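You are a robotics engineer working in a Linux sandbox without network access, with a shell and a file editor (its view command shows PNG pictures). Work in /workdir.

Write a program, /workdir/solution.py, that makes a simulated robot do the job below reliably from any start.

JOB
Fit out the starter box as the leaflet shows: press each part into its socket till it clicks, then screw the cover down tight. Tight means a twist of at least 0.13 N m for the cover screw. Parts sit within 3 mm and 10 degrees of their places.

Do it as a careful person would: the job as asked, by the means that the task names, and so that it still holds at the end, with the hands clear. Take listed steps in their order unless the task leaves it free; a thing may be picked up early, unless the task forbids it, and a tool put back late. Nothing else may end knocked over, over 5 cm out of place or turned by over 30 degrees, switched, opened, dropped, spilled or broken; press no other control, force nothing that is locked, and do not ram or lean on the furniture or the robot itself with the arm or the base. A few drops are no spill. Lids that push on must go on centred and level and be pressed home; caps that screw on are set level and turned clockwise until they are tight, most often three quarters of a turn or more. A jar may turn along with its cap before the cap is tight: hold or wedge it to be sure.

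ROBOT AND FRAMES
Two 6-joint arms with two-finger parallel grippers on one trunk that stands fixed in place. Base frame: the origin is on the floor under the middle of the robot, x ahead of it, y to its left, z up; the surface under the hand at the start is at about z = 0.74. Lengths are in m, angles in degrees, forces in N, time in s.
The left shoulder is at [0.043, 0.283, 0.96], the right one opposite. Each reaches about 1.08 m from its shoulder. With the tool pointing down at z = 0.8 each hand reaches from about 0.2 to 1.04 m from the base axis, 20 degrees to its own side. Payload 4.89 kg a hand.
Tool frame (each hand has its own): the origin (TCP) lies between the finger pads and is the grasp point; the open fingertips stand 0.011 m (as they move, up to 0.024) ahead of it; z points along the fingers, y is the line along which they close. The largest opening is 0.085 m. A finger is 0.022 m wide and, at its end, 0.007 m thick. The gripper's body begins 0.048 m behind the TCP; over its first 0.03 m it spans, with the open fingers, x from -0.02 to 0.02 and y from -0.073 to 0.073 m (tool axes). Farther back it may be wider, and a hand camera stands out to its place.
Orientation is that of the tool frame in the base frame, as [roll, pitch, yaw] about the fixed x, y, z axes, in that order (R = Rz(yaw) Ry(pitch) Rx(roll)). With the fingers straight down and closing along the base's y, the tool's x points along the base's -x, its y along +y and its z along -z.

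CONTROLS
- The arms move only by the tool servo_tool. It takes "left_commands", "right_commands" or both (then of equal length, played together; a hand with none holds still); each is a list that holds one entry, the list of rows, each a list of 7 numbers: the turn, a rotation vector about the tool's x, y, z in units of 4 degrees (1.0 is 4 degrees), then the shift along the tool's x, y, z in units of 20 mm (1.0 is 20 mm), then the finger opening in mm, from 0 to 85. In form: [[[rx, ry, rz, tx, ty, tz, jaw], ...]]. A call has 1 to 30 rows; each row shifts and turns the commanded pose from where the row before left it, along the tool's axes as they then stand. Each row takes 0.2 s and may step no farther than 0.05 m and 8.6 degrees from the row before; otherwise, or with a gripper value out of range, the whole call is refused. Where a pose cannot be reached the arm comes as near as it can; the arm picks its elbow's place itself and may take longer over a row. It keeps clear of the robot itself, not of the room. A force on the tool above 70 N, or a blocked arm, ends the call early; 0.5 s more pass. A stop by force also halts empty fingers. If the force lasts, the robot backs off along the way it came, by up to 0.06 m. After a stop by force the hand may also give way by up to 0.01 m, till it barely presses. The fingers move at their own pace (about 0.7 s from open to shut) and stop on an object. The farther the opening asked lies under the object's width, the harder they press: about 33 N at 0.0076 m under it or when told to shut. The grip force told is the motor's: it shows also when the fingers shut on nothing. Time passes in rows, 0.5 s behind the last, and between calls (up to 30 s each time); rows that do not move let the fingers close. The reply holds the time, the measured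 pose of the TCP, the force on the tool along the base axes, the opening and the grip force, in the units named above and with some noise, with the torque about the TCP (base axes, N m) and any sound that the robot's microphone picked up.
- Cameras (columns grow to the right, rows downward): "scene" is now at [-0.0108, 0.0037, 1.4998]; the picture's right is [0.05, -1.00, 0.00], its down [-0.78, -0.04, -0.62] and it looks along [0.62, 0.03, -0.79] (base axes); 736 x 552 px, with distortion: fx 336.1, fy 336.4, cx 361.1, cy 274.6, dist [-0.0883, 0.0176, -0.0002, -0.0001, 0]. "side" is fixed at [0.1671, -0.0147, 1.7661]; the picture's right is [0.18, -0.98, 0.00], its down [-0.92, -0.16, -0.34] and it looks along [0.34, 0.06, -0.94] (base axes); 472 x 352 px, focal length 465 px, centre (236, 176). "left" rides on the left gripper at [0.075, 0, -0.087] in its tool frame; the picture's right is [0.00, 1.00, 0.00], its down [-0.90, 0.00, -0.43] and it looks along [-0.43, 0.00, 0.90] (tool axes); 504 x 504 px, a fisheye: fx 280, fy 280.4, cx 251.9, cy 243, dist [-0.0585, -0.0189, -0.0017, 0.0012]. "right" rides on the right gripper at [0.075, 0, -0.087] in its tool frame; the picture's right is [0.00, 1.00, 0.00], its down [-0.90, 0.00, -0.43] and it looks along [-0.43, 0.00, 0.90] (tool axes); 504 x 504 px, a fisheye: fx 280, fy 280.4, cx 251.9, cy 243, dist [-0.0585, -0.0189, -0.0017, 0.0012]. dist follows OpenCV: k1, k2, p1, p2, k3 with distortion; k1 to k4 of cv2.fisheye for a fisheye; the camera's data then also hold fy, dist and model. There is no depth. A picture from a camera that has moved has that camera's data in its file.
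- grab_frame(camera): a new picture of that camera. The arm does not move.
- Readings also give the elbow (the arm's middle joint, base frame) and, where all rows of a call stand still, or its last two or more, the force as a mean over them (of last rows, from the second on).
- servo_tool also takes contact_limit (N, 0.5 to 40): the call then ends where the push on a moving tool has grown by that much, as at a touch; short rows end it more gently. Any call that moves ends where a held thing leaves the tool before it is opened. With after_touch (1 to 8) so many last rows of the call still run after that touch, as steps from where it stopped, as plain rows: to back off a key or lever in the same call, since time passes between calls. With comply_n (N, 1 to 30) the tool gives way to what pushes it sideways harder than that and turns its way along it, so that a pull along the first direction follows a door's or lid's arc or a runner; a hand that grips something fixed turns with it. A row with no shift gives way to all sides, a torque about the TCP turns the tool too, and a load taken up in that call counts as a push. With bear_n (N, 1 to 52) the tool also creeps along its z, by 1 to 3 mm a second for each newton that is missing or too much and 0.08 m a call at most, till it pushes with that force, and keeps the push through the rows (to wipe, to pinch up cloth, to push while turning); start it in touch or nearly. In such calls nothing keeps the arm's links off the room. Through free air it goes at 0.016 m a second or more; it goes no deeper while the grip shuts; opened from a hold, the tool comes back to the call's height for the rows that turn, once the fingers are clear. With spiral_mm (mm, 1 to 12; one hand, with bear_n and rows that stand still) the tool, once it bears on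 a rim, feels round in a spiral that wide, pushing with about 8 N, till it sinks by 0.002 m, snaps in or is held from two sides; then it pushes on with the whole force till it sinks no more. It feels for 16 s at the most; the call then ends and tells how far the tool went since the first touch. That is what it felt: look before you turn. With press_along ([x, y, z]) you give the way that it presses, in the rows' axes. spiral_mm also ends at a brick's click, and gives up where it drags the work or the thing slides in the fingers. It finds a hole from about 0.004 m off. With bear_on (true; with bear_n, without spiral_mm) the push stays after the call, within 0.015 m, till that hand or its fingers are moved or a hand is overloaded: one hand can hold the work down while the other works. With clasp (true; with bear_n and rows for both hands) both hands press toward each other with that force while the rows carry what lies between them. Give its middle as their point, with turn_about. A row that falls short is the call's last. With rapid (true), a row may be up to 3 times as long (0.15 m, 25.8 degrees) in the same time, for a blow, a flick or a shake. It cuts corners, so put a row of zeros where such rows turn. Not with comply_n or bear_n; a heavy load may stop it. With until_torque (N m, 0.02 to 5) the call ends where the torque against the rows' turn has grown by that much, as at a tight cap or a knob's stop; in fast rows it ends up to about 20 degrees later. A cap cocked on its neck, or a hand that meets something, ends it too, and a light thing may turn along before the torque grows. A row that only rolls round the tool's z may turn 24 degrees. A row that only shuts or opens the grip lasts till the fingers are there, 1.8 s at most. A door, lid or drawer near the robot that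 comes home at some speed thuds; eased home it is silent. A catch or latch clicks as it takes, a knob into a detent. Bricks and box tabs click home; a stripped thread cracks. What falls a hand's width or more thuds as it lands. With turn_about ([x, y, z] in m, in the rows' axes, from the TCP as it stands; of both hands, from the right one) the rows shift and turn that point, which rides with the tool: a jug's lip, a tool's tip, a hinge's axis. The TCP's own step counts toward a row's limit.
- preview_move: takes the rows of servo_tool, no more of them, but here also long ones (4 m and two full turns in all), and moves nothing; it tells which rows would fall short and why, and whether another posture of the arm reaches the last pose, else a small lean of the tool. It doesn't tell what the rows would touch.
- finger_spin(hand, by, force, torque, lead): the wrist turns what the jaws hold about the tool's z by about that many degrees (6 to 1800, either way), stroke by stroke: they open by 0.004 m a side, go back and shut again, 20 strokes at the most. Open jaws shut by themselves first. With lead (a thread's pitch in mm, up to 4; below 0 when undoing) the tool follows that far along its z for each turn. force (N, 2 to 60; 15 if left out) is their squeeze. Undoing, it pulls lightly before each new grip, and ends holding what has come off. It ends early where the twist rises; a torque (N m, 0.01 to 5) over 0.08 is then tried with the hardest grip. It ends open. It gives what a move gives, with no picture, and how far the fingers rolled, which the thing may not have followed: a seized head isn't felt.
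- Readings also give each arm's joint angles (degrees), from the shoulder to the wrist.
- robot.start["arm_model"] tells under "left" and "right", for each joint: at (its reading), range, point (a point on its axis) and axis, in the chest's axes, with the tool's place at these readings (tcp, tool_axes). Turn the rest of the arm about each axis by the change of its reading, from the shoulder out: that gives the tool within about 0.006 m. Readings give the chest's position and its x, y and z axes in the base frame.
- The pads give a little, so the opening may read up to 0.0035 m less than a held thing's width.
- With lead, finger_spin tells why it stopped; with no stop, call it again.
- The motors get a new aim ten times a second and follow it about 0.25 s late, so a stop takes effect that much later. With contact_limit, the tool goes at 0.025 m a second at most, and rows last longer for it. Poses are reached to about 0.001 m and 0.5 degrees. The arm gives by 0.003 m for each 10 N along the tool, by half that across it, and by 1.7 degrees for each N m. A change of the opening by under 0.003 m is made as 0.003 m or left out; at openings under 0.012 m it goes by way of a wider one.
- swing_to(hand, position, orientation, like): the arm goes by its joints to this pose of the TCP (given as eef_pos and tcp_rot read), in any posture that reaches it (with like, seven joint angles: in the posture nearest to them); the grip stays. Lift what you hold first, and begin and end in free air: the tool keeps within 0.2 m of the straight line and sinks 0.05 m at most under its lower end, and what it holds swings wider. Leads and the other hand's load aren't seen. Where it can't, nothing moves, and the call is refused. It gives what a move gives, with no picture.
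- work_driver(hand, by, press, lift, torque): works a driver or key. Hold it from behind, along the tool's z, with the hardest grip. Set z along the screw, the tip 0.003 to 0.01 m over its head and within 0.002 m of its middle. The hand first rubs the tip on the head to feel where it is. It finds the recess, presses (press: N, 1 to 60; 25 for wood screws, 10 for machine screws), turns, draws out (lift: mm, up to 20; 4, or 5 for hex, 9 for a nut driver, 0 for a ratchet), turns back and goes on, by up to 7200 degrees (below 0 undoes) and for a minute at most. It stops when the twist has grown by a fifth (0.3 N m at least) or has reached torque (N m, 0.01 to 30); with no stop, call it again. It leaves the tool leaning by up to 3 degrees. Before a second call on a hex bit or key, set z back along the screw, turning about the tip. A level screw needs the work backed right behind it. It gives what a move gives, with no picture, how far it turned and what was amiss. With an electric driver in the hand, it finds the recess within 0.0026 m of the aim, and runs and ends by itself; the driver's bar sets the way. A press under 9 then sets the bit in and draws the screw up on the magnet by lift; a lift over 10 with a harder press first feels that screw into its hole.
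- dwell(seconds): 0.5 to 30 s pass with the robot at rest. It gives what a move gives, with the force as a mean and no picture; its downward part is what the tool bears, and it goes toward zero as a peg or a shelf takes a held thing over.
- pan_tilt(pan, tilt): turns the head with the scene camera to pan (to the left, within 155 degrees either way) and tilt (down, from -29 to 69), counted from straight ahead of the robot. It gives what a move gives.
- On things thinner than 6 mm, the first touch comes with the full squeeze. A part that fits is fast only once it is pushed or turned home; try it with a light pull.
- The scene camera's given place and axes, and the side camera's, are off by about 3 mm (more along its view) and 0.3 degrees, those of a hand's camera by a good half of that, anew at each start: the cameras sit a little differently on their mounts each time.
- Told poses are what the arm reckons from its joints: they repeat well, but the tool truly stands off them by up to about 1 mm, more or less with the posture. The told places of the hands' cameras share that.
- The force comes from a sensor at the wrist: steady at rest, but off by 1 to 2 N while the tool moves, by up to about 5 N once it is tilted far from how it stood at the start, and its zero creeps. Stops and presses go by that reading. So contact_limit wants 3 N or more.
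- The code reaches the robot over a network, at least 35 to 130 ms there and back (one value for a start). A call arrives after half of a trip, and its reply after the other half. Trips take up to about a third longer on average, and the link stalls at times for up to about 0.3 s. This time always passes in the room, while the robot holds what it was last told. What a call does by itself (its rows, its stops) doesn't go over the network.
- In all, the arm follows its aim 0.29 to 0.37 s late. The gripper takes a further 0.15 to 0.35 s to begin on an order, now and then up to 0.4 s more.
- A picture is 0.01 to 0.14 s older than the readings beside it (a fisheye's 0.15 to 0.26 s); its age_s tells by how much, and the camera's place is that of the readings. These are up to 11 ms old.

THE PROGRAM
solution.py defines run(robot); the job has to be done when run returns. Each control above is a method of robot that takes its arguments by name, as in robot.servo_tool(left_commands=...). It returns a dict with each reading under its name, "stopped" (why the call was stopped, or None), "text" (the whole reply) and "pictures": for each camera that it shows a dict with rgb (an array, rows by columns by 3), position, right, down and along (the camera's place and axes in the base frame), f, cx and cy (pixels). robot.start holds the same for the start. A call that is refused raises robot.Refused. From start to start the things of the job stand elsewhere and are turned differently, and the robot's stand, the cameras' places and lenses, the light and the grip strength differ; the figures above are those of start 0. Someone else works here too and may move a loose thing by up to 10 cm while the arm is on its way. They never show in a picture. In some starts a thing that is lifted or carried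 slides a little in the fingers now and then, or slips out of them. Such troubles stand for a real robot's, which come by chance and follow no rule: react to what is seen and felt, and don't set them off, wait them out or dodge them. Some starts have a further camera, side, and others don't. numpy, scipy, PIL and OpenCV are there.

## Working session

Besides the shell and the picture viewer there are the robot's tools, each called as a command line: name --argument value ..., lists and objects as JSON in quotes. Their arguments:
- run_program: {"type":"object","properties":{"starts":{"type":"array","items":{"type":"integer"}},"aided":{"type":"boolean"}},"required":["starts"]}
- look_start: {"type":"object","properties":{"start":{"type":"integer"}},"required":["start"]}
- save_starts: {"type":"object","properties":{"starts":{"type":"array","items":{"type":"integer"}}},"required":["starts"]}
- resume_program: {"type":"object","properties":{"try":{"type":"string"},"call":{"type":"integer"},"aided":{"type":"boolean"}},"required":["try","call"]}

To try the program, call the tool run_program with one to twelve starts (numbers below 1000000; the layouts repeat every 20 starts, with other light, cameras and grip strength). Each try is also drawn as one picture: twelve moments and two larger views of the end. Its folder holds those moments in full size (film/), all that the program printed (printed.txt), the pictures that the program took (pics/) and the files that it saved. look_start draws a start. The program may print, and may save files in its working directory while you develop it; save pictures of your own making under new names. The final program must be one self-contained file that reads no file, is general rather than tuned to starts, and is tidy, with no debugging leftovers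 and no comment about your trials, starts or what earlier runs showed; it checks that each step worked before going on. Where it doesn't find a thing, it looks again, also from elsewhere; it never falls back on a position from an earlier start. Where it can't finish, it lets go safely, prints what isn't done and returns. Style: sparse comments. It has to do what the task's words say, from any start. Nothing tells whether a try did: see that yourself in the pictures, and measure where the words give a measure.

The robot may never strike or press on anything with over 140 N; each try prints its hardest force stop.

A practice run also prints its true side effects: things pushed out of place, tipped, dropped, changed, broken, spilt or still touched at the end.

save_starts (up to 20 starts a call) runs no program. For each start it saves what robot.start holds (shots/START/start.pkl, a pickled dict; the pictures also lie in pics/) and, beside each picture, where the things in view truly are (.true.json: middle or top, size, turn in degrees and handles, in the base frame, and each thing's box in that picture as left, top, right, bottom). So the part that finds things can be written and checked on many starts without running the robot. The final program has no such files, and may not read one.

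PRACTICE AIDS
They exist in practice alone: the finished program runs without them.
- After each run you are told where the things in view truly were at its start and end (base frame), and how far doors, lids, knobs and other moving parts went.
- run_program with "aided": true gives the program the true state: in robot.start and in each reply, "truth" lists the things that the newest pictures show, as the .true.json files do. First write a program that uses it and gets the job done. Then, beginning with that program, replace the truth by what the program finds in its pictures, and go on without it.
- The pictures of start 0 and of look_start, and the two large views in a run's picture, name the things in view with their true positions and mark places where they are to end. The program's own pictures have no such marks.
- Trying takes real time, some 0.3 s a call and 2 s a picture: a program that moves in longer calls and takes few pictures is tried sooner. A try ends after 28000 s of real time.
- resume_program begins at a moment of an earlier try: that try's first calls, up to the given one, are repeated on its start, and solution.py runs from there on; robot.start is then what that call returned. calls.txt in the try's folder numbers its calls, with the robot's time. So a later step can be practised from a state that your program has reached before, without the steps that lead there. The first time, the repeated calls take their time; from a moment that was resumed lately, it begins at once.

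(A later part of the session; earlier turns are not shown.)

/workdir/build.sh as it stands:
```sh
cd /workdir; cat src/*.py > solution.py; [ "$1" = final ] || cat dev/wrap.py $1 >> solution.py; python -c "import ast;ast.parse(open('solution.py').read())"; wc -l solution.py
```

```bash
cd /workdir && sed -n 1,300p src/g_job.py
```

```text
# ---------------------------------------------------------------- the job

SPARE_SPOTS = [(-175, y) for y in (-120, -30, -210, 60, -300, 150)]
SEARCH_SPOTS = [(25, -60), (25, -330), (-170, -60), (-170, -330), (25, 245), (-170, 245)]
SEARCH_SHIFTS = [(0, 0), (60, -90), (-50, 90), (30, 30)]
SLIDE = 20
TWIST = 0.18


class Job:
    def __init__(self, robot):
        self.robot = robot
        self.hands = self.left, self.right = Hand(robot, 'left'), Hand(robot, 'right')
        self.board, self.base = Thing('board', board_solids()), Thing('base', base_solids())
        self.leaflet = Thing('leaflet', leaflet_solids())
        self.trunk = Thing('trunk', [box(400, 500, 0, 1300)], np.eye(4))
        self.fuses, self.plugs, self.cover, self.screws = fuses(), plugs(), cover(), screws()
        self.parts, self.cloth = [*self.fuses, *self.plugs, self.cover, *self.screws], []

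    def things(self, *without):
        everything = (self.board, self.base, self.leaflet, self.trunk, *self.cloth, *self.parts)
        return [t for t in everything if t.T is not None and t not in without]

    def local(self, T):
        return (inv(self.board.T) @ T)[:3, 3]

    # moving about

    def travel(self, hand, T, exact=False):
        """Go to the pose by the lowest way that is clear, even if what is held slides down."""
        things, start, ways = self.things(hand.held, self.trunk), hand.T, []
        width = hand.held.gripped if hand.held else round(hand.jaw)
        for height in (None, *(max(start[2, 3], T[2, 3]) + np.arange(0, 200, 20))):
            a, b = (start, T) if height is None else (raised(U, height - U[2, 3]) for U in (start, T))
            poses = np.array([a, *hand.path(a, b, 25, 12)])
            room = hand.room(poses, things, width, most=12).min()
            if hand.held:
                load = place(poses @ inv(hand.hold), hand.held.shell())
                room = min(room, gap(things, load, 12).min(), gap(things, load - SLIDE * Z, 12).min())
            ways.append((room - 0.2 * len(ways), [T] if height is None else [a, b, T]))
            if room >= 10:
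                break
        hand.go(*max(ways, key=lambda way: way[0])[1], exact=exact)

    def turn_to(self, hand):
        """Park the other hand, so that this one has the bench to itself."""
        for other in self.hands:
            if other is not hand and not other.parked():
                self.travel(other, other.home)
        return hand

    def nearer(self, point):
        """The hand for work at that point: the right one where it reaches with ease."""
        far = np.linalg.norm((point - self.right.root)[:2]) > 800 or (point - self.board.T[:3, 3])[1] > 80
        return self.left if far and point[1] > 0 else self.right

    # looking

    def look(self, hand, choices):
        """A list with the shot from the first of these poses that can be taken up; empty if there is none."""
        for T in choices:
            if hand.ease(T) > 0 and hand.room(T, self.things(), WIDE, most=12) >= 10:
                hand.set_jaw(WIDE)
                self.travel(hand, T)
                return [Shot(hand.picture(), hand.camera, True)]
        return []

    def look_from(self, hand, stations):
        """Shots with the camera at these places over the board: x, y, z, heading, tilt."""
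        shots = []
        for *at, heading, tilt in stations:
            poses = [self.board.T @ pose(at - R @ LENS + (-back, 0, back / 2), R)
                     for back in (0, 40, 80) for R in [tool(heading, tilt)]]
            shots += self.look(hand, poses)
        return shots

    def overview(self, hand, x, y):
        shots = self.look_from(hand, [(x, y + 100, 250, -90, 0), (x + 65, y, 250, 0, 0)])
        shots += self.look_from(hand, [(x - 135, y, 250, 0, 0)]) or self.look_from(hand, [(x - 40, y, 250, 0, 25)])
        return shots + self.look_from(hand, [(x, y - 100, 250, 90, 0)])

    def base_views(self, hand):
        return self.look_from(hand, [(0, -30, 190, 90, 0), (-110, 0, 170, 0, -20),
                                     (0, 0, 190, 0, 25), (0, 40, 190, -90, 0)])

    def close_ups(self, hand, part):
        """Shots from four sides, two of them facing the ends of a part that lies."""
        target, others = part.T[:3, 3], self.things(part)
        axis = part.T[:3, 2] if abs(part.T[2, 2]) < 0.8 else part.T[:3, 0] + part.T[:3, 1]
        points = place(part.T, part.solids[0].corners * 0.8)

        def choices(heading):
            for tilt, distance in ((-20, 165), (-20, 200), (-5, 170), (-5, 210), (10, 200), (10, 250)):
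                for aside in (0, 25, -25):
                    R = tool(heading + aside, tilt)
                    eye = target - distance * R @ turn(-31 * Y) @ Z
                    if hidden(others, points, eye).mean() < 0.6:
                        yield pose(eye - R @ LENS, R)

        headings = np.degrees(np.arctan2(axis[1], axis[0])) + np.arange(0, 360, 90)
        twists = np.array([hand.twist(pose(target, tool(h))) for h in headings])
        order = np.argsort(twists if hand.twist(hand.T) < 0 else -twists)
        return [shot for k in order for shot in self.look(hand, choices(headings[k]))]

    def area(self, x0, x1, y0, y1, heights, step=6):
        x, y, z = self.board.T[:3, 3]
        return x + np.arange(x0, x1, step), y + np.arange(y0, y1, step), z + np.array(heights)

    def find_board(self):
        for hand in self.hands:
            hand.go(hand.home)
        level = self.right.root[2] - 220
        for aim in (None, (0, 55), (20, 50), (-20, 50)):
            if aim:
                self.robot.pan_tilt(pan=aim[0], tilt=aim[1])
            shots = [Shot(self.robot.grab_frame(camera='scene')['pictures']['scene'], Camera())]
            balance(shots, grid(np.arange(260, 380, 10), np.arange(-200, 200, 20), [level]), [], 'table')
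            self.board.T = pose((600, 50, level - TABLE))
            if scan(self.board, shots, (160, 260, 18), 20) > 0.3 and filling(self.board, shots[0], [])[1] > 0.4:
                self.leaflet.T = self.board.T @ pose((290, 0, TABLE))
                scan(self.leaflet, shots, (45, 135, 12), 15)
                return
        raise Setback('the board was not found')

    def find_base(self, hand):
        """Find the base from several sides, which also shows how the hand's camera sits."""
        for _ in range(3):
            shots = self.base_views(hand)
            wood = place(self.board.T, np.vstack([grid(np.arange(85, 130, 8), np.arange(-150, 150, 10), [0]),
                                                  grid(np.arange(-30, 80, 8), [-160, -140, 140, 160], [0])]))
            balance(shots, wood, self.things(), 'wood')
            self.base.T, hand.camera.mount = self.board.T, np.eye(4)
            scan(self.base, shots, (35, 35, 6), 7, np.array([1, 1, 1, 0, 0, 1]))
            if calibrate(self.base, shots) > 0.45:
                self.board.T = self.base.T
                return shots
        raise Setback('the base was not found')

    def survey(self):
        self.find_board()
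        self.find_base(self.left)
        self.cover.last = self.board.T @ pose(self.cover.stand - self.cover.low[2] * Z)
        self.identify(self.cover, self.overview(self.left, *self.cover.stand[:2]))
        near = self.find_base(self.turn_to(self.right))
        shots = self.overview(self.right, 25, -60) + self.overview(self.right, 25, -330)
        self.leaflet.T = raised(self.leaflet.T, self.board.T[2, 3] + TABLE - self.leaflet.T[2, 3])
        scan(self.leaflet, near + shots, (30, 30, 6), 10)
        for part, at in zip(self.fuses, CRADLES):
            part.T = self.board.T @ pose((*at, 11), turn(90 * Y))
        for part in self.screws:
            part.T = self.board.T @ pose(part.stand - part.low[2] * Z)
        for part in sorted(self.plugs, key=lambda p: p.solids[0].colour in ('white', 'black', 'grey')):
            part.last = self.board.T @ pose((25, -250, 0))
            if search(part, shots, self.things(part), self.area(-260, 260, -480, 300, range(-9, 30, 9))) < SURE:
                part.T = None
        self.cloth = heaps(shots, self.things(), self.area(-300, 320, -680, -300, [TABLE + 8], 5), 45)
        if self.cover.T is None:
            self.locate(self.cover)

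    def identify(self, part, shots, wide=False):
        """Fit the part where it was last, or with wide anywhere near. Returns whether it is there."""
        others = self.things(part)
        part.last = part.last if part.T is None else part.T
        x, y, _ = self.local(part.last)
        if len(shots) < 2:
            good = False
        elif part is self.cover:
            if wide:
                guesses = handles(shots, self.board.T @ pose((x, y, -part.low[2])))
            else:
                guesses = part.last @ pose(grid([-5, 0, 5], [-4, 0, 4], [-4, 0, 5, 10]))
            good = fit_cover(part, shots, others, guesses) > SURE
        else:
            if wide:
                area = self.area(x - 190, x + 190, y - 190, y + 190, range(-9, 100, 9))
                good = search(part, shots, others, area) > SURE
            else:
                good = fit(part, shots, others, part.last[:3, 3], part.last) > FOUND
            if good:
                orient(part, shots, others)
                if part in self.screws and part.T[2, 2] < -0.8 and self.over_hole(part):
                    part.T = part.T @ FLIPS[1]
                settle(part, shots, others)
        if not good:
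            part.T = None
        return good

    def over_hole(self, screw):
        """Whether the screw's knob is over a holder or a post, where its shaft can't be seen."""
        holes = np.vstack([place(self.board.T, [(*at, 0) for at in HOLDERS]),
                           place(self.base.T, [(*at, 0) for at in HOLES])])
        return np.linalg.norm((holes - screw.T[:3, 3])[:, :2], axis=1).min() < 5

    def loose_near(self, part, reach):
        """The other loose parts within reach of this one, the nearest first."""
        def distance(other):
            return gap([other], part.T[None, :3, 3], reach)[0]

        loose = [p for p in self.things(part) if p in self.parts and not p.seated]
        return sorted((p for p in loose if distance(p) < reach), key=distance)

    def missing(self, part, shots):
        """Whether the shots show the part's place without it."""
        part.body.T = part.T
        seen = match(part.body, shots, self.things(part))
        return seen is not None and seen < 0.22

    def hunt(self, part, origin):
        """Look for a part round where it was, then all over the bench, then again from elsewhere."""
        for shift in SEARCH_SHIFTS[part.sweeps:]:
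            for x, y in np.vstack([self.local(origin)[:2], SEARCH_SPOTS]) + shift:
                part.last = pose(place(self.board.T, [(x, y, 0)])[0], origin[:3, :3])
                shots = self.overview(self.turn_to(self.nearer(part.last[:3, 3])), x, y)
                if len(shots) > 1 and self.identify(part, shots, wide=True):
                    return
            part.sweeps, part.decoys = part.sweeps + 1, []
        raise LookupError(f'the {part.name} was not found')

    def locate(self, part):
        """Get the part's exact pose, and check that its neighbours have stayed put. Returns the hand for it."""
        origin = part.last if part.T is None else part.T
        for _ in range(5):
            hunted = part.T is None
            if hunted:
                self.hunt(part, origin)
            hand = self.turn_to(self.nearer(part.T[:3, 3]))
            shots = self.close_ups(hand, part)
            if not self.identify(part, shots):
                part.decoys += [part.last[:3, 3]] * hunted
            elif np.linalg.norm((part.T - part.last)[:3, 3]) < 25:
                for other in self.loose_near(part, 130):
                    if other is not self.cover and self.missing(other, shots):
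                        self.identify(other, shots, wide=True)
                return hand
        part.last = origin
        raise Setback('it could not be made out')

    def in_place(self, part, above):
        """Whether the part stands over its seat, no higher than that above it."""
        seats = self.base.T @ part.seat @ part.twins
        off = (part.T - seats[0])[:3, 3]
        centred = np.linalg.norm(off[:2]) < (6 if part in self.screws else 3.5)
        return centred and -9 < off[2] < above and angle(seats, part.T).min() < 14

    # handling

    def seats(self, part, lean):
        poses = part.seat @ part.twins

        def goals(R):
            upright = -poses[:, 2, :3] @ R[:, 2] > np.cos(np.radians(lean))
            return self.base.T @ poses[upright], np.zeros(upright.sum())

        return goals

    def rests(self, part):
        """Places to put the part down: upright on its stand or the free table if possible, else lying crosswise."""
        spots = place(self.board.T, [(x, y, TABLE) for x, y in SPARE_SPOTS])
        room = gap(self.things(part, self.board, self.trunk), spots + 10 * Z, 70)
        spot = spots[np.argmax(room - 0.01 * np.arange(len(spots)))]
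        stand = place(self.board.T, [part.stand])[0] if part.stand else spot

        def goals(R):
            y, poses, merits = R[:, 1], [], []
            crosswise = abs(y[2]) < 0.5
            sides = [np.cross(y, Z), np.cross(Z, y)] if crosswise else [part.T[2, :3]] if part.round else [X, -X, Y, -Y]
            ways = [(Z, stand, 12)] if crosswise and part not in self.fuses else []
            closings = [Y, -Y]
            if part is not self.cover:
                ways = ways + [(-Z, spot, -12)] * len(ways) + [(unit(u - (u @ y) * y), spot, 0) for u in sides]
                closings += [X, -X]
            for up, at, merit in ways:
                for closing in closings if R[:, 2] @ up < -0.45 else ():
                    turned = np.c_[np.cross(closing, Z), closing, Z] @ np.c_[np.cross(y, up), y, up].T
                    poses.append(pose(at - (part.corners @ up).min() * Z, turned))
                    merits.append(merit + 3 * abs(turned[1, 2]) + 0.3 * abs(closing[0]))
            return np.array(poses), np.array(merits)

        return goals

    def choose(self, hand, part, goals, demand=FIRM):
        """The best move; the fingers may brush a cloth if there is no other way."""
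        move = plan(hand, part, self.things(part), goals, demand)
        if not move and gap(self.cloth, part.T[None, :3, 3], 60) < 60:
            move = plan(hand, part, self.things(part, *self.cloth), goals, demand)
        return move

    def check_unmoved(self, part, shot):
        body, others = part.body, self.things(part)
        body.T = part.T
        if filling(body, shot, others)[0] > 0.4:
            share = refine(body, [shot], others, FLAT * 3, (5, 4, 3, 2))
            least = 0.15 if filling(body, shot, others)[1] > 0.22 else 0.4
            if np.linalg.norm((body.T - part.T)[:3, 3]) > 4 or share < least:
                raise Setback('it has been moved')

    def grip(self, hand, part, move):
        pick = part.T @ move.hold
```

```bash
cd /workdir && sed -n 300,570p src/g_job.py; cat dev/wrap.py; cat tmp/sum.sh
```

```text
        pick = part.T @ move.hold
        line = lift_line(pick)
        hovers = [pose(height * line) @ pick for height in (45, 60, 80, 110, 140)]
        shots = self.look(self.turn_to(hand), hovers)
        if shots:
            self.check_unmoved(part, shots[0])
        others = self.things(part, *self.cloth)
        opening = move.width + 2 * widest(lambda spare: pick_room(hand, part, others, pick, move.width, spare))
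        hand.set_jaw(opening)
        if not shots:
            self.travel(hand, hovers[0])
        hand.go(pose(35 * line) @ pick, exact=True)
        if hand.lower(pick, 6) > 2.5:
            raise Setback('something is in the way of the fingers')
        if hand.stopped:
            hand.go(raised(hand.T, 1))
        hand.set_jaw(0)
        if abs(hand.width - move.width + 1) > 3:
            hand.set_jaw(opening)
            raise Setback('the grip missed')
        hand.hold, part.gripped = move.hold @ pose((inv(pick) @ hand.T)[:3, 3] * (1, 0, 1)), move.width

    def pick_up(self, hand, part, move):
        self.grip(hand, part, move)
        hand.held = part
        part.pressed = self.left.clicked = self.right.clicked = False
        free = pose(12 * lift_line(hand.T)) @ hand.T
        hand.go(free, raised(free, 25))

    def let_go(self, hand):
        part, hand.held = hand.held, None
        hand.set_jaw(part.gripped + 2 * widest(lambda s: hand.room(hand.T, self.things(part), part.gripped, s)))
        hand.go(pose(45 * lift_line(hand.T)) @ hand.T)

    def set_down(self, hand, goal):
        part, put = hand.held, goal @ hand.hold
        self.travel(hand, raised(put, 35))
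        hand.lower(raised(put, -8), 3)
        part.T = goal
        self.let_go(hand)

    def set_aside(self, hand, part, demand=FIRM):
        """Put the part on the free table, upright if possible. Returns whether there was a way to."""
        move = self.choose(hand, part, self.rests(part), demand)
        if move:
            self.pick_up(hand, part, move)
            self.set_down(hand, move.goal)
        return bool(move)

    def make_room(self, part):
        """Move a neighbour out of the way, or fish the part out with the very tips of the fingers, or shift it."""
        for other in self.loose_near(part, 70):
            if other is not self.cover and self.set_aside(self.locate(other), other):
                return
        if not any(self.set_aside(hand, part, SHALLOW) for hand in (self.right, self.left)):
            self.drag(self.nearer(part.T[:3, 3]), part)

    def drag(self, hand, part):
        """Draw the part under a fingertip as far as there is a free way."""
        others, shell = self.things(part), part.body.shell()
        top = (*part.T[:2, 3], place(part.T, shell)[:, 2].max() + tip(0))
        ways = np.linspace(0, 1, 14)[:, None] * RNG.uniform(-30, 30, (600, 1, 6)) * FLAT
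        gaps = gap(others, place(nudged(raised(part.T, 1), ways), shell[::1 + len(shell) // 200]), 0).min(2)
        for way in sorted(ways[gaps.min(1) > gaps[0, 0] - 0.8], key=lambda way: -np.linalg.norm(way[-1, :2])):
            poses = nudged(pose(top, tool(RNG.uniform(0, 360))), way)
            if hand.ease(poses).min() > 0 and hand.room(poses, others, 0).min() > 1:
                self.travel(self.turn_to(hand), raised(poses[0], 45))
                hand.set_jaw(0)
                hand.go(raised(poses[0], 12))
                short = hand.lower(raised(poses[0], -10), 3)
                hand.run(raised(poses, short - 11), contact_limit=12)
                part.last, part.T = part.T, None
                return hand.go(raised(hand.T, 45))
        raise Setback('there is no room to grip it')

    def follow_base(self, shots, spread, guesses=()):
        """The base has some play in its frame: fit it anew, and what is seated in it goes along."""
        before, others = self.base.T, self.things(self.base, self.board)
        results = [(0.3, before)]
        for self.base.T in (before, *guesses):
            results.append((refine(self.base, shots, others, spread, (4, 3, 2, 2)), self.base.T))
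        self.base.T = max(results, key=lambda r: r[0])[1]
        for part in self.parts:
            if part.seated:
                part.T = self.base.T @ inv(before) @ part.T

    def review_base(self, hand):
        """Look the base over from all sides, as it may have ridden up on its frame. Returns the shots."""
        shots, probe = self.base_views(self.turn_to(hand)), Thing('base', self.base.solids, self.base.T)
        scan(probe, shots, (14, 14, 3), 7, np.ones(6))
        guesses = nudged(probe.T, RNG.normal(size=(16, 6)) * np.linspace(0, 1.2, 16)[:, None])
        self.follow_base(shots, [2, 2, 2, 1, 1, 1], guesses)
        return shots

    def bring_in(self, hand, part, goal):
        """Lower the held part into its place till it touches. Returns how far short of home that is."""
        seat = inv(self.base.T) @ goal
        heights = np.arange(0, 120, 2.0)
        clear = gap(self.things(part), place(raised(goal, heights[:, None]), part.shell())).min(1) > 4
        entry = heights[np.flatnonzero(~clear).max(initial=0) + 1]
        if part is not self.cover:
            rise, back = (25, 0) if part in self.screws else (78, 45)
            self.travel(hand, raised(goal @ hand.hold, entry + rise) @ pose(-back * X))
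            picture = hand.picture()
            hand.check_hold(picture)
            self.follow_base([Shot(picture, hand.camera, False)], [1.5, 1.5, 0, 0, 0, 0.7])
        put = self.base.T @ seat @ hand.hold
        self.travel(hand, raised(put, entry + 25))
        hand.go(raised(put, entry + 10), exact=True)
        return hand.lower(raised(put, -7)) - 7

    def press_home(self, hand, part):
        """Press a part that is in its place home with the fingertips, which straddle the breaker's button."""
        opening, top = 13 * (part.name == 'breaker'), place(part.seat, part.solids[0].corners)[:, 2].max()
        poses = self.base.T @ pose((*part.seat[:2, 3], top + tip(opening)), [tool(90), tool(-90)])
        T = poses[np.argmax(hand.room(poses, self.things(part), opening) + hand.ease(poses))]
        part.pressed = True
        self.travel(hand, raised(T, 40))
        hand.set_jaw(opening)
        hand.go(raised(T, 16), exact=True)
        if not 1.5 < hand.lower(raised(T, -5)) < 14:
            raise Setback('it is not in its place')
        hand.bear(30 if part in self.fuses else 36)
        hand.go(raised(hand.T, 45))

    def press_plug(self, hand, part):
        """Feel the held plug into its socket and press it home. A round one is turned till its key finds the slot."""
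        hand.bear(25, spiral_mm=3)
        start = part.T
        for twist in (0, 2.5, -2.5, 5, -5) if part.round and len(part.twins) == 1 else (0,):
            if not hand.clicked:
                if twist:
                    free = raised(start, 2)
                    lifted, turned = pose(free[:3, 3], part.T[:3, :3]), nudged(free, np.r_[0, 0, 0, twist * Z])
                    hand.run([T @ hand.hold for T in (lifted, lifted, free, turned, turned)])
                hand.bear(30 if twist else 36)

    def install(self, hand, part, move):
        self.pick_up(hand, part, move)
        high = self.bring_in(hand, part, move.goal)
        if part in self.plugs:
            self.press_plug(hand, part)
        elif high > 2.5 or part in self.screws:
            hand.bear(10, spiral_mm=3)
        if part in self.screws and hand.T[:3, 2] @ self.base.T[:3, 2] < -0.998 and self.in_place(part, 2.5):
            return self.tighten(hand, part)
        self.let_go(hand)
        if part in self.fuses and not hand.clicked:
            self.press_home(hand, part)
        if part in self.fuses + self.plugs:
            if hand.clicked:
                part.seated, part.T = True, move.goal
            else:
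                self.review_base(hand)

    def tighten(self, hand, screw):
        """Turn the gripped screw down till the twist is reached, give it a last firm turn, and see that it has sunk."""
        hand.held, hand.jaw = None, screw.gripped + 11
        screw.T = home = raised(self.base.T @ screw.seat, -5)
        for _ in range(4):
            hand.read(self.robot.finger_spin(hand=hand.side, by=1800, force=15, torque=TWIST, lead=0.8))
            if hand.stopped:
                break
        tight = 'twist' in (hand.stopped or '')
        if tight:
            stroke = hand.T @ spin(np.arange(-20, 1, 4)[:, None] * Z)
            hand.run(stroke[::-1])
            hand.set_jaw(0)
            hand.run(stroke, until_torque=0.3)
            hand.set_jaw(screw.gripped + 11)
        hand.go(raised(hand.T, 45))
        if tight:
            shots = self.close_ups(hand, screw)
            there = not self.missing(screw, shots)
            if self.in_place(screw, -2.5) if self.identify(screw, shots) else there:
                screw.seated, screw.T = True, home

    def advance(self, part):
        """Look at the part and take the next step towards its being home."""
        hand = self.locate(part)
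        clicked = part not in self.screws and any(h.clicked for h in self.hands)
        if self.in_place(part, 2) and (clicked or part is self.cover):
            part.seated = True
        elif part in self.fuses + self.plugs and self.in_place(part, 6) and not part.pressed:
            self.press_home(hand, part)
        elif part in self.screws and self.in_place(part, 3):
            part.T = pose(part.T[:3, 3], self.base.T[:3, :3])
            move = self.choose(hand, part, self.seats(part, part.lean))
            if not move:
                raise Setback('there is no room to turn it')
            self.grip(hand, part, move)
            self.tighten(hand, part)
        else:
            for lean in (part.lean, 50) if part in self.screws else (part.lean,):
                for worker in sorted(self.hands, key=lambda h: h is not hand):
                    move = self.choose(worker, part, self.seats(part, lean))
                    if move:
                        return self.install(worker, part, move)
            if not self.set_aside(hand, part):
                self.make_room(part)
            part.mishaps += 0.5

    def recover(self):
        """Get the hands free and empty."""
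        for hand in self.hands:
            if hand.held and (hand.clicked or self.in_place(hand.held, 3)):
                self.let_go(hand)
            elif self.local(hand.T)[2] < 140:
                hand.go(raised(hand.T, 40))
            if hand.held:
                places, merits = self.rests(hand.held)(hand.hold[:3, :3])
                try:
                    self.set_down(hand, places[np.argmax(merits + 20 * np.minimum(hand.ease(places @ hand.hold), 0.2))])
                finally:
                    if hand.held:
                        self.let_go(hand)

    def fit_in(self, part):
        upset = self.left.clicked = self.right.clicked = False
        for _ in range(20):
            try:
                if upset:
                    self.recover()
                upset = False
                self.advance(part)
                if part.seated:
                    return
            except (Setback, self.robot.Refused) as why:
                print(f'{part.name}: {why}')
                upset, part.mishaps = True, part.mishaps + 1
        raise Setback(f'the {part.name} could not be put in')

    def inspect(self):
        """Look the fitted base over before it is covered."""
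        shots = self.review_base(self.left)
        for part in self.fuses + self.plugs:
            if self.missing(part, shots):
                self.locate(part)
                if not self.in_place(part, 3):
                    part.seated = False
                    self.fit_in(part)

    def work(self):
        self.survey()
        for part in self.parts:
            if part is self.cover:
                self.inspect()
            self.fit_in(part)


def run(robot):
    job = Job(robot)
    try:
        job.work()
        job.turn_to(None)
    except Exception as why:
        print(f'Stopped: {why}')
        try:
            job.recover()
            job.turn_to(None)
        except Exception as why:
            print(f'The hands could not be cleared: {why}')
    undone = [part.name for part in job.parts if not part.seated]
    print('Not done: ' + ', '.join(undone) if undone else 'All parts are in and the cover is screwed down.')


# ================================================================ DEV ONLY
import pickle, time, traceback, builtins
_out = open('log.txt', 'w')
def print(*a): builtins.print(*a, file=_out, flush=True)
np.set_printoptions(linewidth=200, suppress=True, precision=1)
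LOG = {'pics': [], 'truth': {}, 'job': None, 'events': []}
NAMES = {'fuse': 'cartridge fuse', 'breaker': 'overload breaker', 'capacitor': 'start capacitor', 'relay': 'start relay', 'cover': 'starter cover', 'screw': 'cover screw', 'base': 'starter base'}
_read, _picture = Hand.read, Hand.picture
def _note(reply):
    if reply.get('truth'): LOG['truth'] = reply['truth']
    LOG['t'] = reply.get('time') or LOG.get('t', 0)
def read(self, reply):
    _read(self, reply); _note(reply)
    self.heard = str(reply.get('heard') or ''); self.force = np.array(reply[self.side + '_wrist_force']); LOG['text'] = reply.get('text')
    if self.stopped or self.heard:
        print('      t%.0f %s %s F%s w%.1f | %s | %s' % (LOG['t'], self.side[0], LOG['job'].local(self.T) if LOG['job'] and LOG['job'].board.T is not None else '', self.force, self.width, (self.stopped or '').replace('the force on the tool changed by as much as was asked', 'TOUCH').replace('stopped at row', '')[:60], self.heard))
def picture(self):
    o = self.robot.grab_frame(camera=self.side); _note(o); p = o['pictures'][self.side]
    LOG['pics'].append(dict(p, rgb=cv2.imencode('.png', p['rgb'])[1], truth=o.get('truth'), tool=self.T, jaw=self.jaw, side=self.side, held=self.held and self.held.name, hold=self.hold)); return p
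Hand.read, Hand.picture = read, picture
def against(part):
    if part.T is None: return 'none'
    s = '%s up%s' % (LOG['job'].local(part.T), np.round(part.T[2, :3], 1))
    c = np.vstack([x.corners for x in part.solids]); c = place(part.T, [(c.min(0) + c.max(0)) / 2])[0]
    ts = [t for t in LOG['truth'] if t['name'] == NAMES.get(part.name, part.name)]
    if ts:
        t = min(ts, key=lambda t: np.linalg.norm(np.array(t['centre']) * 1000 - c))
        s += ' err%s tilt %.0f/%s' % (c - np.array(t['centre']) * 1000, np.degrees(np.arccos(np.clip(part.T[2, 2], -1, 1))), t.get('tilt'))
    return s
def state():
    j = LOG['job']
    return dict(T={i: t.T for i, t in enumerate([j.board, j.base, j.leaflet] + j.parts)}, seated=[p.seated for p in j.parts], cloth=[(c.solids[0].rings, c.T) for c in j.cloth],
                cams=[(h.camera.mount, h.camera.gain) for h in j.hands], n=len(LOG['pics']), hands=[h.T for h in j.hands])
def traced(name, show):
    old = getattr(Job, name)
    def new(self, *a, **k):
        LOG['job'] = self; t0 = time.process_time(); before = state()
        try:
            r = old(self, *a, **k)
        finally:
            LOG['events'].append((name, [self.parts.index(x) for x in a if isinstance(x, Part)], before, state()))
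        if r is not None or name != 'choose': print('  t%.0f #%d %s %s (%.0fs)' % (LOG.get('t', 0), len(LOG['pics']), name, show(self, r, *a), time.process_time() - t0)); return r
    setattr(Job, name, new)
def _tilt(T): return np.degrees(np.arccos(np.clip(-T[2, 2], -1, 1)))
_fit = fit
def fit(part, *a):
    LOG['q'] = q = _fit(part, *a); return q
traced('find_base', lambda j, r, h: '%s mount %s %s' % (j.base.T[:3, 3], h.camera.mount[:3, 3], [np.array(t['centre']) * 1000 for t in LOG['truth'] if t['name'] == 'starter base']))
traced('survey', lambda j, r: 'lost %s cloth %s' % ([p.name for p in j.parts if p.T is None], [j.local(c.T) for c in j.cloth]))
traced('identify', lambda j, r, p, shots, *a: '%s n%d %s q%.2f ev%.2f %s' % (p.name, len(shots), r, LOG.get('q', 0), evidence(p, p.T, shots, j.things(p)) if r and p is not j.cover else 0, against(p)))
traced('choose', lambda j, m, h, p, g, *a: m and 'w%d merit %.1f tilt %.0f>%.0f up%s hold%s room %.1f %.1f' % (m.width, m.merit, _tilt(p.T @ m.hold), _tilt(m.goal @ m.hold), m.goal[2, :3], m.hold[:3, 3] + tip(m.width) * m.hold[:3, 2], pick_room(h, p, j.things(p), p.T @ m.hold, m.width, 2.5), h.room(m.goal @ m.hold, j.things(p), m.width, 2)))
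traced('grip', lambda j, r, h, p, m: '%s w%.1f' % (h.side, h.width))
traced('follow_base', lambda j, r, *s: '%s tilt %.1f | %s' % (j.local(j.base.T), np.degrees(np.arccos(min(1, j.base.T[2, 2]))), [against(h.held) for h in j.hands if h.held]))
traced('bring_in', lambda j, r, h, p, g: 'high %.1f' % r)
traced('install', lambda j, r, h, p, g: 'SEATED' if p.seated else 'NOT SEATED' if p in j.fuses + j.plugs else '')
traced('inspect', lambda j, r: '')
_missing = Job.missing
def missing(self, part, shots):
    r = _missing(self, part, shots); m = match(part.body, shots, self.things(part))
    if m is not None and m < 0.35: print('MISSING' if r else '  weak', part.name, '%.2f' % m, against(part))
    return r
Job.missing = missing
_hold = Hand.check_hold
def check_hold(self, picture):
    before = self.held.T
    try: _hold(self, picture)
    finally:
      if np.abs(self.held.T - before).max() > 0.01: print('SLID', self.held.name, (self.held.T - before)[:3, 3], '%.1f' % angle(self.held.T, before))
Hand.check_hold = check_hold
_fit_cover = fit_cover
def fit_cover(*a):
    LOG['q'] = q = _fit_cover(*a); return q
_work = Job.work
def work(self):
    try: _work(self)
    except Exception:
        print(traceback.format_exc()[-1500:]); raise
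Job.work = work
class Setback(Exception):
    def __init__(self, why):
        super().__init__(why + (' :: ' + str(LOG.get('text'))[:600].replace('\n', ' ') if 'short' in why else ''))
_run = run
def run(robot):
    _run(robot)
    pickle.dump((LOG['pics'], LOG['events'], {k: v for k, v in robot.start.items() if k != 'pictures'}), open('log.pkl', 'wb'))
    builtins.print('seated', ''.join('x' if p.seated else '-' for p in LOG['job'].parts))
traced('drag', lambda j, r, *a: '')
for d in runs/$1_start*; do echo "== $d"; grep -n -E "^[a-zA-Z]|NOT SEATED|  weak|False" $d/log.txt | grep -v "All parts are in" | cut -c1-${2:-150} | head -n ${3:-12}; done
```

```bash
cd /workdir && bash build.sh final && grep -n -i -E "truth|pickle|open\(|DEV" solution.py; tail -20 solution.py; free -m; df -h /workdir | tail -1
```

```text
1610 solution.py
        for part in self.parts:
            if part is self.cover:
                self.inspect()
            self.fit_in(part)


def run(robot):
    job = Job(robot)
    try:
        job.work()
        job.turn_to(None)
    except Exception as why:
        print(f'Stopped: {why}')
        try:
            job.recover()
            job.turn_to(None)
        except Exception as why:
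            print(f'The hands could not be cleared: {why}')
    undone = [part.name for part in job.parts if not part.seated]
    print('Not done: ' + ', '.join(undone) if undone else 'All parts are in and the cover is screwed down.')
               total        used        free      shared  buff/cache   available
Mem:            3984         395        3383          13         455        3589
Swap:              0           0           0
/dev/vda        252G   11G   71G  13% /
```

run_program --starts '[106,107,108,109,110]'

```text
start 106: the program ran to its end; ended at 2180 s after 736 calls; force stops 0; side effects: none; picture: runs/036_start106/film.png
truly, at the start (base frame, m): starter cover middle [0.57, 0.29, 0.798], turned 0.0 degrees; start capacitor middle [0.737, -0.261, 0.757], turned -103.0 degrees; air switch middle [0.636, -0.11, 0.771], turned -128.0 degrees; start relay middle [0.685, -0.331, 0.751], turned -135.0 degrees; surge module middle [0.578, -0.317, 0.761], turned -90.0 degrees; overload breaker middle [0.661, -0.228, 0.765], turned -174.0 degrees; red jumper middle [0.454, -0.032, 0.764], turned -179.0 degrees; yellow jumper middle [0.473, -0.303, 0.764], turned -74.0 degrees; green jumper middle [0.452, -0.124, 0.764], turned 177.0 degrees; cartridge fuse middle [0.57, -0.217, 0.768], turned 0.0 degrees; cartridge fuse middle [0.57, -0.271, 0.768], turned 0.0 degrees; cover screw middle [0.498, 0.192, 0.772], turned -90.0 degrees; cover screw middle [0.498, -0.11, 0.772], turned -90.0 degrees; shop towel middle [0.646, -0.483, 0.756], its own corners [[0.672, -0.504, 0.741], [0.706, -0.416, 0.772], [0.666, -0.375, 0.741], [0.547, -0.589, 0.741]], 27% lying open; starter base middle [0.545, 0.045, 0.793], turned -90.0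 degrees; starter kit board middle [0.57, 0.045, 0.755], turned -90.0 degrees
truly, at the end (base frame, m): starter cover middle [0.545, 0.045, 0.812], turned -90.0 degrees; start capacitor middle [0.574, 0.108, 0.796], turned 68.0 degrees; air switch middle [0.569, 0.055, 0.784], turned -90.0 degrees; start relay middle [0.573, 0.007, 0.787], turned -90.0 degrees; surge module middle [0.574, -0.029, 0.79], turned 91.0 degrees; overload breaker middle [0.512, -0.032, 0.788], turned 90.0 degrees; red jumper middle [0.511, 0.055, 0.781], turned 90.0 degrees; yellow jumper middle [0.511, 0.027, 0.781], turned -90.0 degrees; green jumper middle [0.511, -0.001, 0.781], turned -90.0 degrees; cartridge fuse middle [0.501, 0.103, 0.78], turned 90.0 degrees; cartridge fuse middle [0.53, 0.103, 0.78], turned -89.0 degrees; cover screw middle [0.545, 0.143, 0.834], turned 57.0 degrees; cover screw middle [0.545, -0.053, 0.834], turned -18.0 degrees; crumpled work shirt middle [0.629, 0.532, 0.786], its own corners (two of the hem, then the upper outer ends) [[0.586, 0.433, 0.742], [0.605, 0.465, 0.741], [0.669, 0.435, 0.771], [0.655, 0.436, 0.744]], the middle of its top edge [0.65, 0.59, 0.819], 13% lying open; shop towel middle [0.646, -0.483, 0.756], its own corners [[0.672, -0.504, 0.741], [0.706, -0.416, 0.772], [0.666, -0.375, 0.741], [0.547, -0.589, 0.741]], 27% lying open
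All parts are in and the cover is screwed down.

start 107: the program ran to its end; ended at 2801 s after 971 calls; force stops 0; side effects: none; picture: runs/036_start107/film.png
truly, at the start (base frame, m): starter cover middle [0.57, 0.34, 0.798], turned 0.0 degrees; start capacitor middle [0.733, -0.166, 0.757], turned -23.0 degrees; air switch middle [0.667, 0.094, 0.771], turned -31.0 degrees; start relay middle [0.552, -0.11, 0.768], turned -103.0 degrees; surge module middle [0.65, 0.001, 0.766], turned 95.0 degrees; overload breaker middle [0.725, -0.022, 0.748], turned 164.0 degrees; red jumper middle [0.504, -0.122, 0.764], turned 12.0 degrees; yellow jumper middle [0.438, 0.068, 0.75], turned 163.0 degrees; green jumper middle [0.433, -0.274, 0.747], turned -132.0 degrees; cartridge fuse middle [0.57, -0.167, 0.768], turned 0.0 degrees; cartridge fuse middle [0.57, -0.221, 0.768], turned 0.0 degrees; cover screw middle [0.498, 0.242, 0.772], turned -90.0 degrees; cover screw middle [0.498, -0.06, 0.772], turned -90.0 degrees; starter box leaflet middle [0.835, 0.161, 0.873], turned -87.0 degrees; starter base middle [0.545, 0.095, 0.793], turned -90.0 degrees; starter kit board middle [0.57, 0.095, 0.755], turned -90.0 degrees
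truly, at the end (base frame, m): starter cover middle [0.545, 0.095, 0.812], turned -90.0 degrees; start capacitor middle [0.575, 0.159, 0.795], turned 59.0 degrees; air switch middle [0.569, 0.105, 0.785], turned -91.0 degrees; start relay middle [0.573, 0.057, 0.787], turned -90.0 degrees; surge module middle [0.574, 0.021, 0.79], turned -89.0 degrees; overload breaker middle [0.512, 0.018, 0.788], turned -90.0 degrees; red jumper middle [0.511, 0.105, 0.781], turned 90.0 degrees; yellow jumper middle [0.511, 0.077, 0.781], turned -90.0 degrees; green jumper middle [0.511, 0.049, 0.781], turned 90.0 degrees; cartridge fuse middle [0.501, 0.153, 0.78], turned -90.0 degrees; cartridge fuse middle [0.53, 0.153, 0.78], turned 90.0 degrees; cover screw middle [0.545, 0.193, 0.834], turned -1.0 degrees; cover screw middle [0.545, -0.003, 0.834], turned -141.0 degrees; crumpled work shirt middle [0.629, 0.582, 0.786], its own corners (two of the hem, then the upper outer ends) [[0.586, 0.483, 0.742], [0.605, 0.515, 0.741], [0.669, 0.485, 0.771], [0.655, 0.486, 0.744]], the middle of its top edge [0.65, 0.64, 0.819], 13% lying open; shop towel middle [0.646, -0.433, 0.756], its own corners [[0.672, -0.454, 0.741], [0.706, -0.366, 0.772], [0.666, -0.325, 0.741], [0.547, -0.539, 0.741]], 27% lying open
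fuse: it slipped out of the fingers
yellow jumper: it slipped out of the fingers
yellow jumper: it slipped out of the fingers
surge module: it slipped out of the fingers
surge module: it slipped out of the fingers
All parts are in and the cover is screwed down.

start 108: the program ran to its end; ended at 2215 s after 758 calls; force stops 0; side effects: none; picture: runs/036_start108/film.png
truly, at the start (base frame, m): starter cover middle [0.57, 0.24, 0.798], turned 0.0 degrees; start capacitor middle [0.679, -0.384, 0.757], turned -56.0 degrees; air switch middle [0.71, -0.314, 0.755], turned -19.0 degrees; start relay middle [0.745, -0.22, 0.751], turned 18.0 degrees; surge module middle [0.657, -0.098, 0.766], turned 158.0 degrees; overload breaker middle [0.646, -0.256, 0.765], turned 155.0 degrees; red jumper middle [0.404, -0.152, 0.747], turned -131.0 degrees; yellow jumper middle [0.457, -0.364, 0.757], turned -90.0 degrees; green jumper middle [0.41, -0.188, 0.747], turned -98.0 degrees; cartridge fuse middle [0.57, -0.267, 0.768], turned 0.0 degrees; cartridge fuse middle [0.57, -0.321, 0.768], turned 0.0 degrees; cover screw middle [0.498, 0.142, 0.772], turned -90.0 degrees; cover screw middle [0.498, -0.16, 0.772], turned -90.0 degrees; shop towel middle [0.646, -0.532, 0.756], its own corners [[0.672, -0.554, 0.741], [0.706, -0.465, 0.772], [0.666, -0.425, 0.741], [0.548, -0.639, 0.741]], 27% lying open; starter base middle [0.545, -0.005, 0.793], turned -90.0 degrees; starter kit board middle [0.57, -0.005, 0.755], turned -90.0 degrees
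truly, at the end (base frame, m): starter cover middle [0.545, -0.006, 0.812], turned 90.0 degrees; start capacitor middle [0.575, 0.059, 0.795], turned 40.0 degrees; air switch middle [0.569, 0.005, 0.785], turned -91.0 degrees; start relay middle [0.573, -0.043, 0.787], turned -91.0 degrees; surge module middle [0.575, -0.079, 0.79], turned 90.0 degrees; overload breaker middle [0.512, -0.082, 0.788], turned 90.0 degrees; red jumper middle [0.511, 0.005, 0.781], turned 90.0 degrees; yellow jumper middle [0.511, -0.023, 0.781], turned -90.0 degrees; green jumper middle [0.511, -0.051, 0.781], turned -90.0 degrees; cartridge fuse middle [0.501, 0.053, 0.78], turned -90.0 degrees; cartridge fuse middle [0.53, 0.053, 0.78], turned -90.0 degrees; cover screw middle [0.545, 0.093, 0.834], turned -134.0 degrees; cover screw middle [0.545, -0.103, 0.834], turned -11.0 degrees; crumpled work shirt middle [0.629, 0.482, 0.786], its own corners (two of the hem, then the upper outer ends) [[0.586, 0.384, 0.742], [0.604, 0.415, 0.741], [0.668, 0.385, 0.771], [0.654, 0.386, 0.744]], the middle of its top edge [0.65, 0.54, 0.819], 13% lying open; shop towel middle [0.646, -0.532, 0.756], its own corners [[0.672, -0.554, 0.741], [0.706, -0.465, 0.772], [0.666, -0.425, 0.741], [0.548, -0.639, 0.741]], 27% lying open
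All parts are in and the cover is screwed down.

start 109: the program ran to its end; ended at 2591 s after 903 calls; force stops 0; side effects: none; picture: runs/036_start109/film.png
truly, at the start (base frame, m): starter cover middle [0.62, 0.29, 0.798], turned 0.0 degrees; start capacitor middle [0.77, -0.314, 0.757], turned -76.0 degrees; air switch middle [0.632, -0.332, 0.755], turned -155.0 degrees; start relay middle [0.717, -0.052, 0.768], turned -66.0 degrees; surge module middle [0.638, -0.174, 0.766], turned 96.0 degrees; overload breaker middle [0.719, -0.012, 0.765], turned -174.0 degrees; red jumper middle [0.485, -0.057, 0.747], turned 166.0 degrees; yellow jumper middle [0.527, -0.236, 0.764], turned 112.0 degrees; green jumper middle [0.478, -0.168, 0.747], turned 101.0 degrees; cartridge fuse middle [0.62, -0.217, 0.768], turned 0.0 degrees; cartridge fuse middle [0.62, -0.271, 0.768], turned 0.0 degrees; cover screw middle [0.548, 0.192, 0.772], turned -90.0 degrees; cover screw middle [0.548, -0.11, 0.772], turned -90.0 degrees; starter base middle [0.595, 0.045, 0.793], turned -90.0 degrees; starter kit board middle [0.62, 0.045, 0.755], turned -90.0 degrees; shop towel middle [0.696, -0.483, 0.756], its own corners [[0.722, -0.504, 0.741], [0.756, -0.416, 0.772], [0.716, -0.375, 0.741], [0.597, -0.589, 0.741]], 27% lying open
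truly, at the end (base frame, m): starter cover middle [0.596, 0.045, 0.812], turned -90.0 degrees; start capacitor middle [0.626, 0.109, 0.795], turned 81.0 degrees; air switch middle [0.619, 0.055, 0.784], turned -90.0 degrees; start relay middle [0.624, 0.007, 0.787], turned -90.0 degrees; surge module middle [0.626, -0.029, 0.79], turned 90.0 degrees; overload breaker middle [0.563, -0.032, 0.788], turned 90.0 degrees; red jumper middle [0.562, 0.055, 0.781], turned 90.0 degrees; yellow jumper middle [0.562, 0.027, 0.781], turned -90.0 degrees; green jumper middle [0.562, -0.001, 0.781], turned 90.0 degrees; cartridge fuse middle [0.552, 0.103, 0.78], turned 90.0 degrees; cartridge fuse middle [0.581, 0.103, 0.78], turned -90.0 degrees; cover screw middle [0.596, 0.143, 0.834], turned 4.0 degrees; cover screw middle [0.596, -0.053, 0.834], turned 153.0 degrees; crumpled work shirt middle [0.679, 0.532, 0.786], its own corners (two of the hem, then the upper outer ends) [[0.636, 0.433, 0.742], [0.655, 0.465, 0.741], [0.719, 0.435, 0.771], [0.705, 0.436, 0.744]], the middle of its top edge [0.7, 0.59, 0.819], 13% lying open; shop towel middle [0.696, -0.483, 0.756], its own corners [[0.722, -0.504, 0.741], [0.756, -0.416, 0.772], [0.716, -0.375, 0.741], [0.597, -0.589, 0.741]], 27% lying open
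relay: it slipped out of the fingers
All parts are in and the cover is screwed down.

start 110: the program ran to its end; ended at 2505 s after 855 calls; force stops 0; side effects: none; picture: runs/036_start110/film.png
truly, at the start (base frame, m): starter cover middle [0.57, 0.29, 0.798], turned 0.0 degrees; start capacitor middle [0.713, -0.305, 0.757], turned 6.0 degrees; air switch middle [0.648, -0.113, 0.771], turned -45.0 degrees; start relay middle [0.627, -0.353, 0.756], turned -74.0 degrees; surge module middle [0.577, -0.337, 0.749], turned 73.0 degrees; overload breaker middle [0.72, -0.236, 0.748], turned -7.0 degrees; red jumper middle [0.479, -0.163, 0.764], turned 82.0 degrees; yellow jumper middle [0.46, -0.224, 0.764], turned 63.0 degrees; green jumper middle [0.425, -0.121, 0.747], turned 5.0 degrees; cartridge fuse middle [0.57, -0.217, 0.768], turned 0.0 degrees; cartridge fuse middle [0.57, -0.271, 0.768], turned 0.0 degrees; cover screw middle [0.498, 0.192, 0.772], turned -90.0 degrees; cover screw middle [0.498, -0.11, 0.772], turned -90.0 degrees; starter base middle [0.545, 0.045, 0.793], turned -90.0 degrees; starter box leaflet middle [0.835, 0.094, 0.873], turned -88.0 degrees; starter kit board middle [0.57, 0.045, 0.755], turned -90.0 degrees
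truly, at the end (base frame, m): starter cover middle [0.545, 0.044, 0.812], turned 90.0 degrees; start capacitor middle [0.575, 0.108, 0.795], turned -117.0 degrees; air switch middle [0.569, 0.054, 0.784], turned -91.0 degrees; start relay middle [0.573, 0.006, 0.787], turned -90.0 degrees; surge module middle [0.575, -0.03, 0.79], turned 90.0 degrees; overload breaker middle [0.512, -0.033, 0.788], turned 90.0 degrees; red jumper middle [0.511, 0.054, 0.781], turned 90.0 degrees; yellow jumper middle [0.511, 0.026, 0.781], turned 90.0 degrees; green jumper middle [0.511, -0.002, 0.781], turned -90.0 degrees; cartridge fuse middle [0.501, 0.102, 0.78], turned 90.0 degrees; cartridge fuse middle [0.53, 0.102, 0.78], turned -89.0 degrees; cover screw middle [0.545, 0.142, 0.834], turned -116.0 degrees; cover screw middle [0.545, -0.054, 0.834], turned -86.0 degrees; crumpled work shirt middle [0.629, 0.532, 0.786], its own corners (two of the hem, then the upper outer ends) [[0.586, 0.434, 0.742], [0.604, 0.465, 0.741], [0.668, 0.435, 0.771], [0.654, 0.436, 0.744]], the middle of its top edge [0.65, 0.59, 0.819], 13% lying open; shop towel middle [0.646, -0.482, 0.756], its own corners [[0.672, -0.504, 0.741], [0.706, -0.415, 0.772], [0.666, -0.375, 0.741], [0.547, -0.589, 0.741]], 27% lying open
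fuse: it slipped out of the fingers
yellow jumper: it slipped out of the fingers
air switch: it slipped out of the fingers
All parts are in and the cover is screwed down.
```

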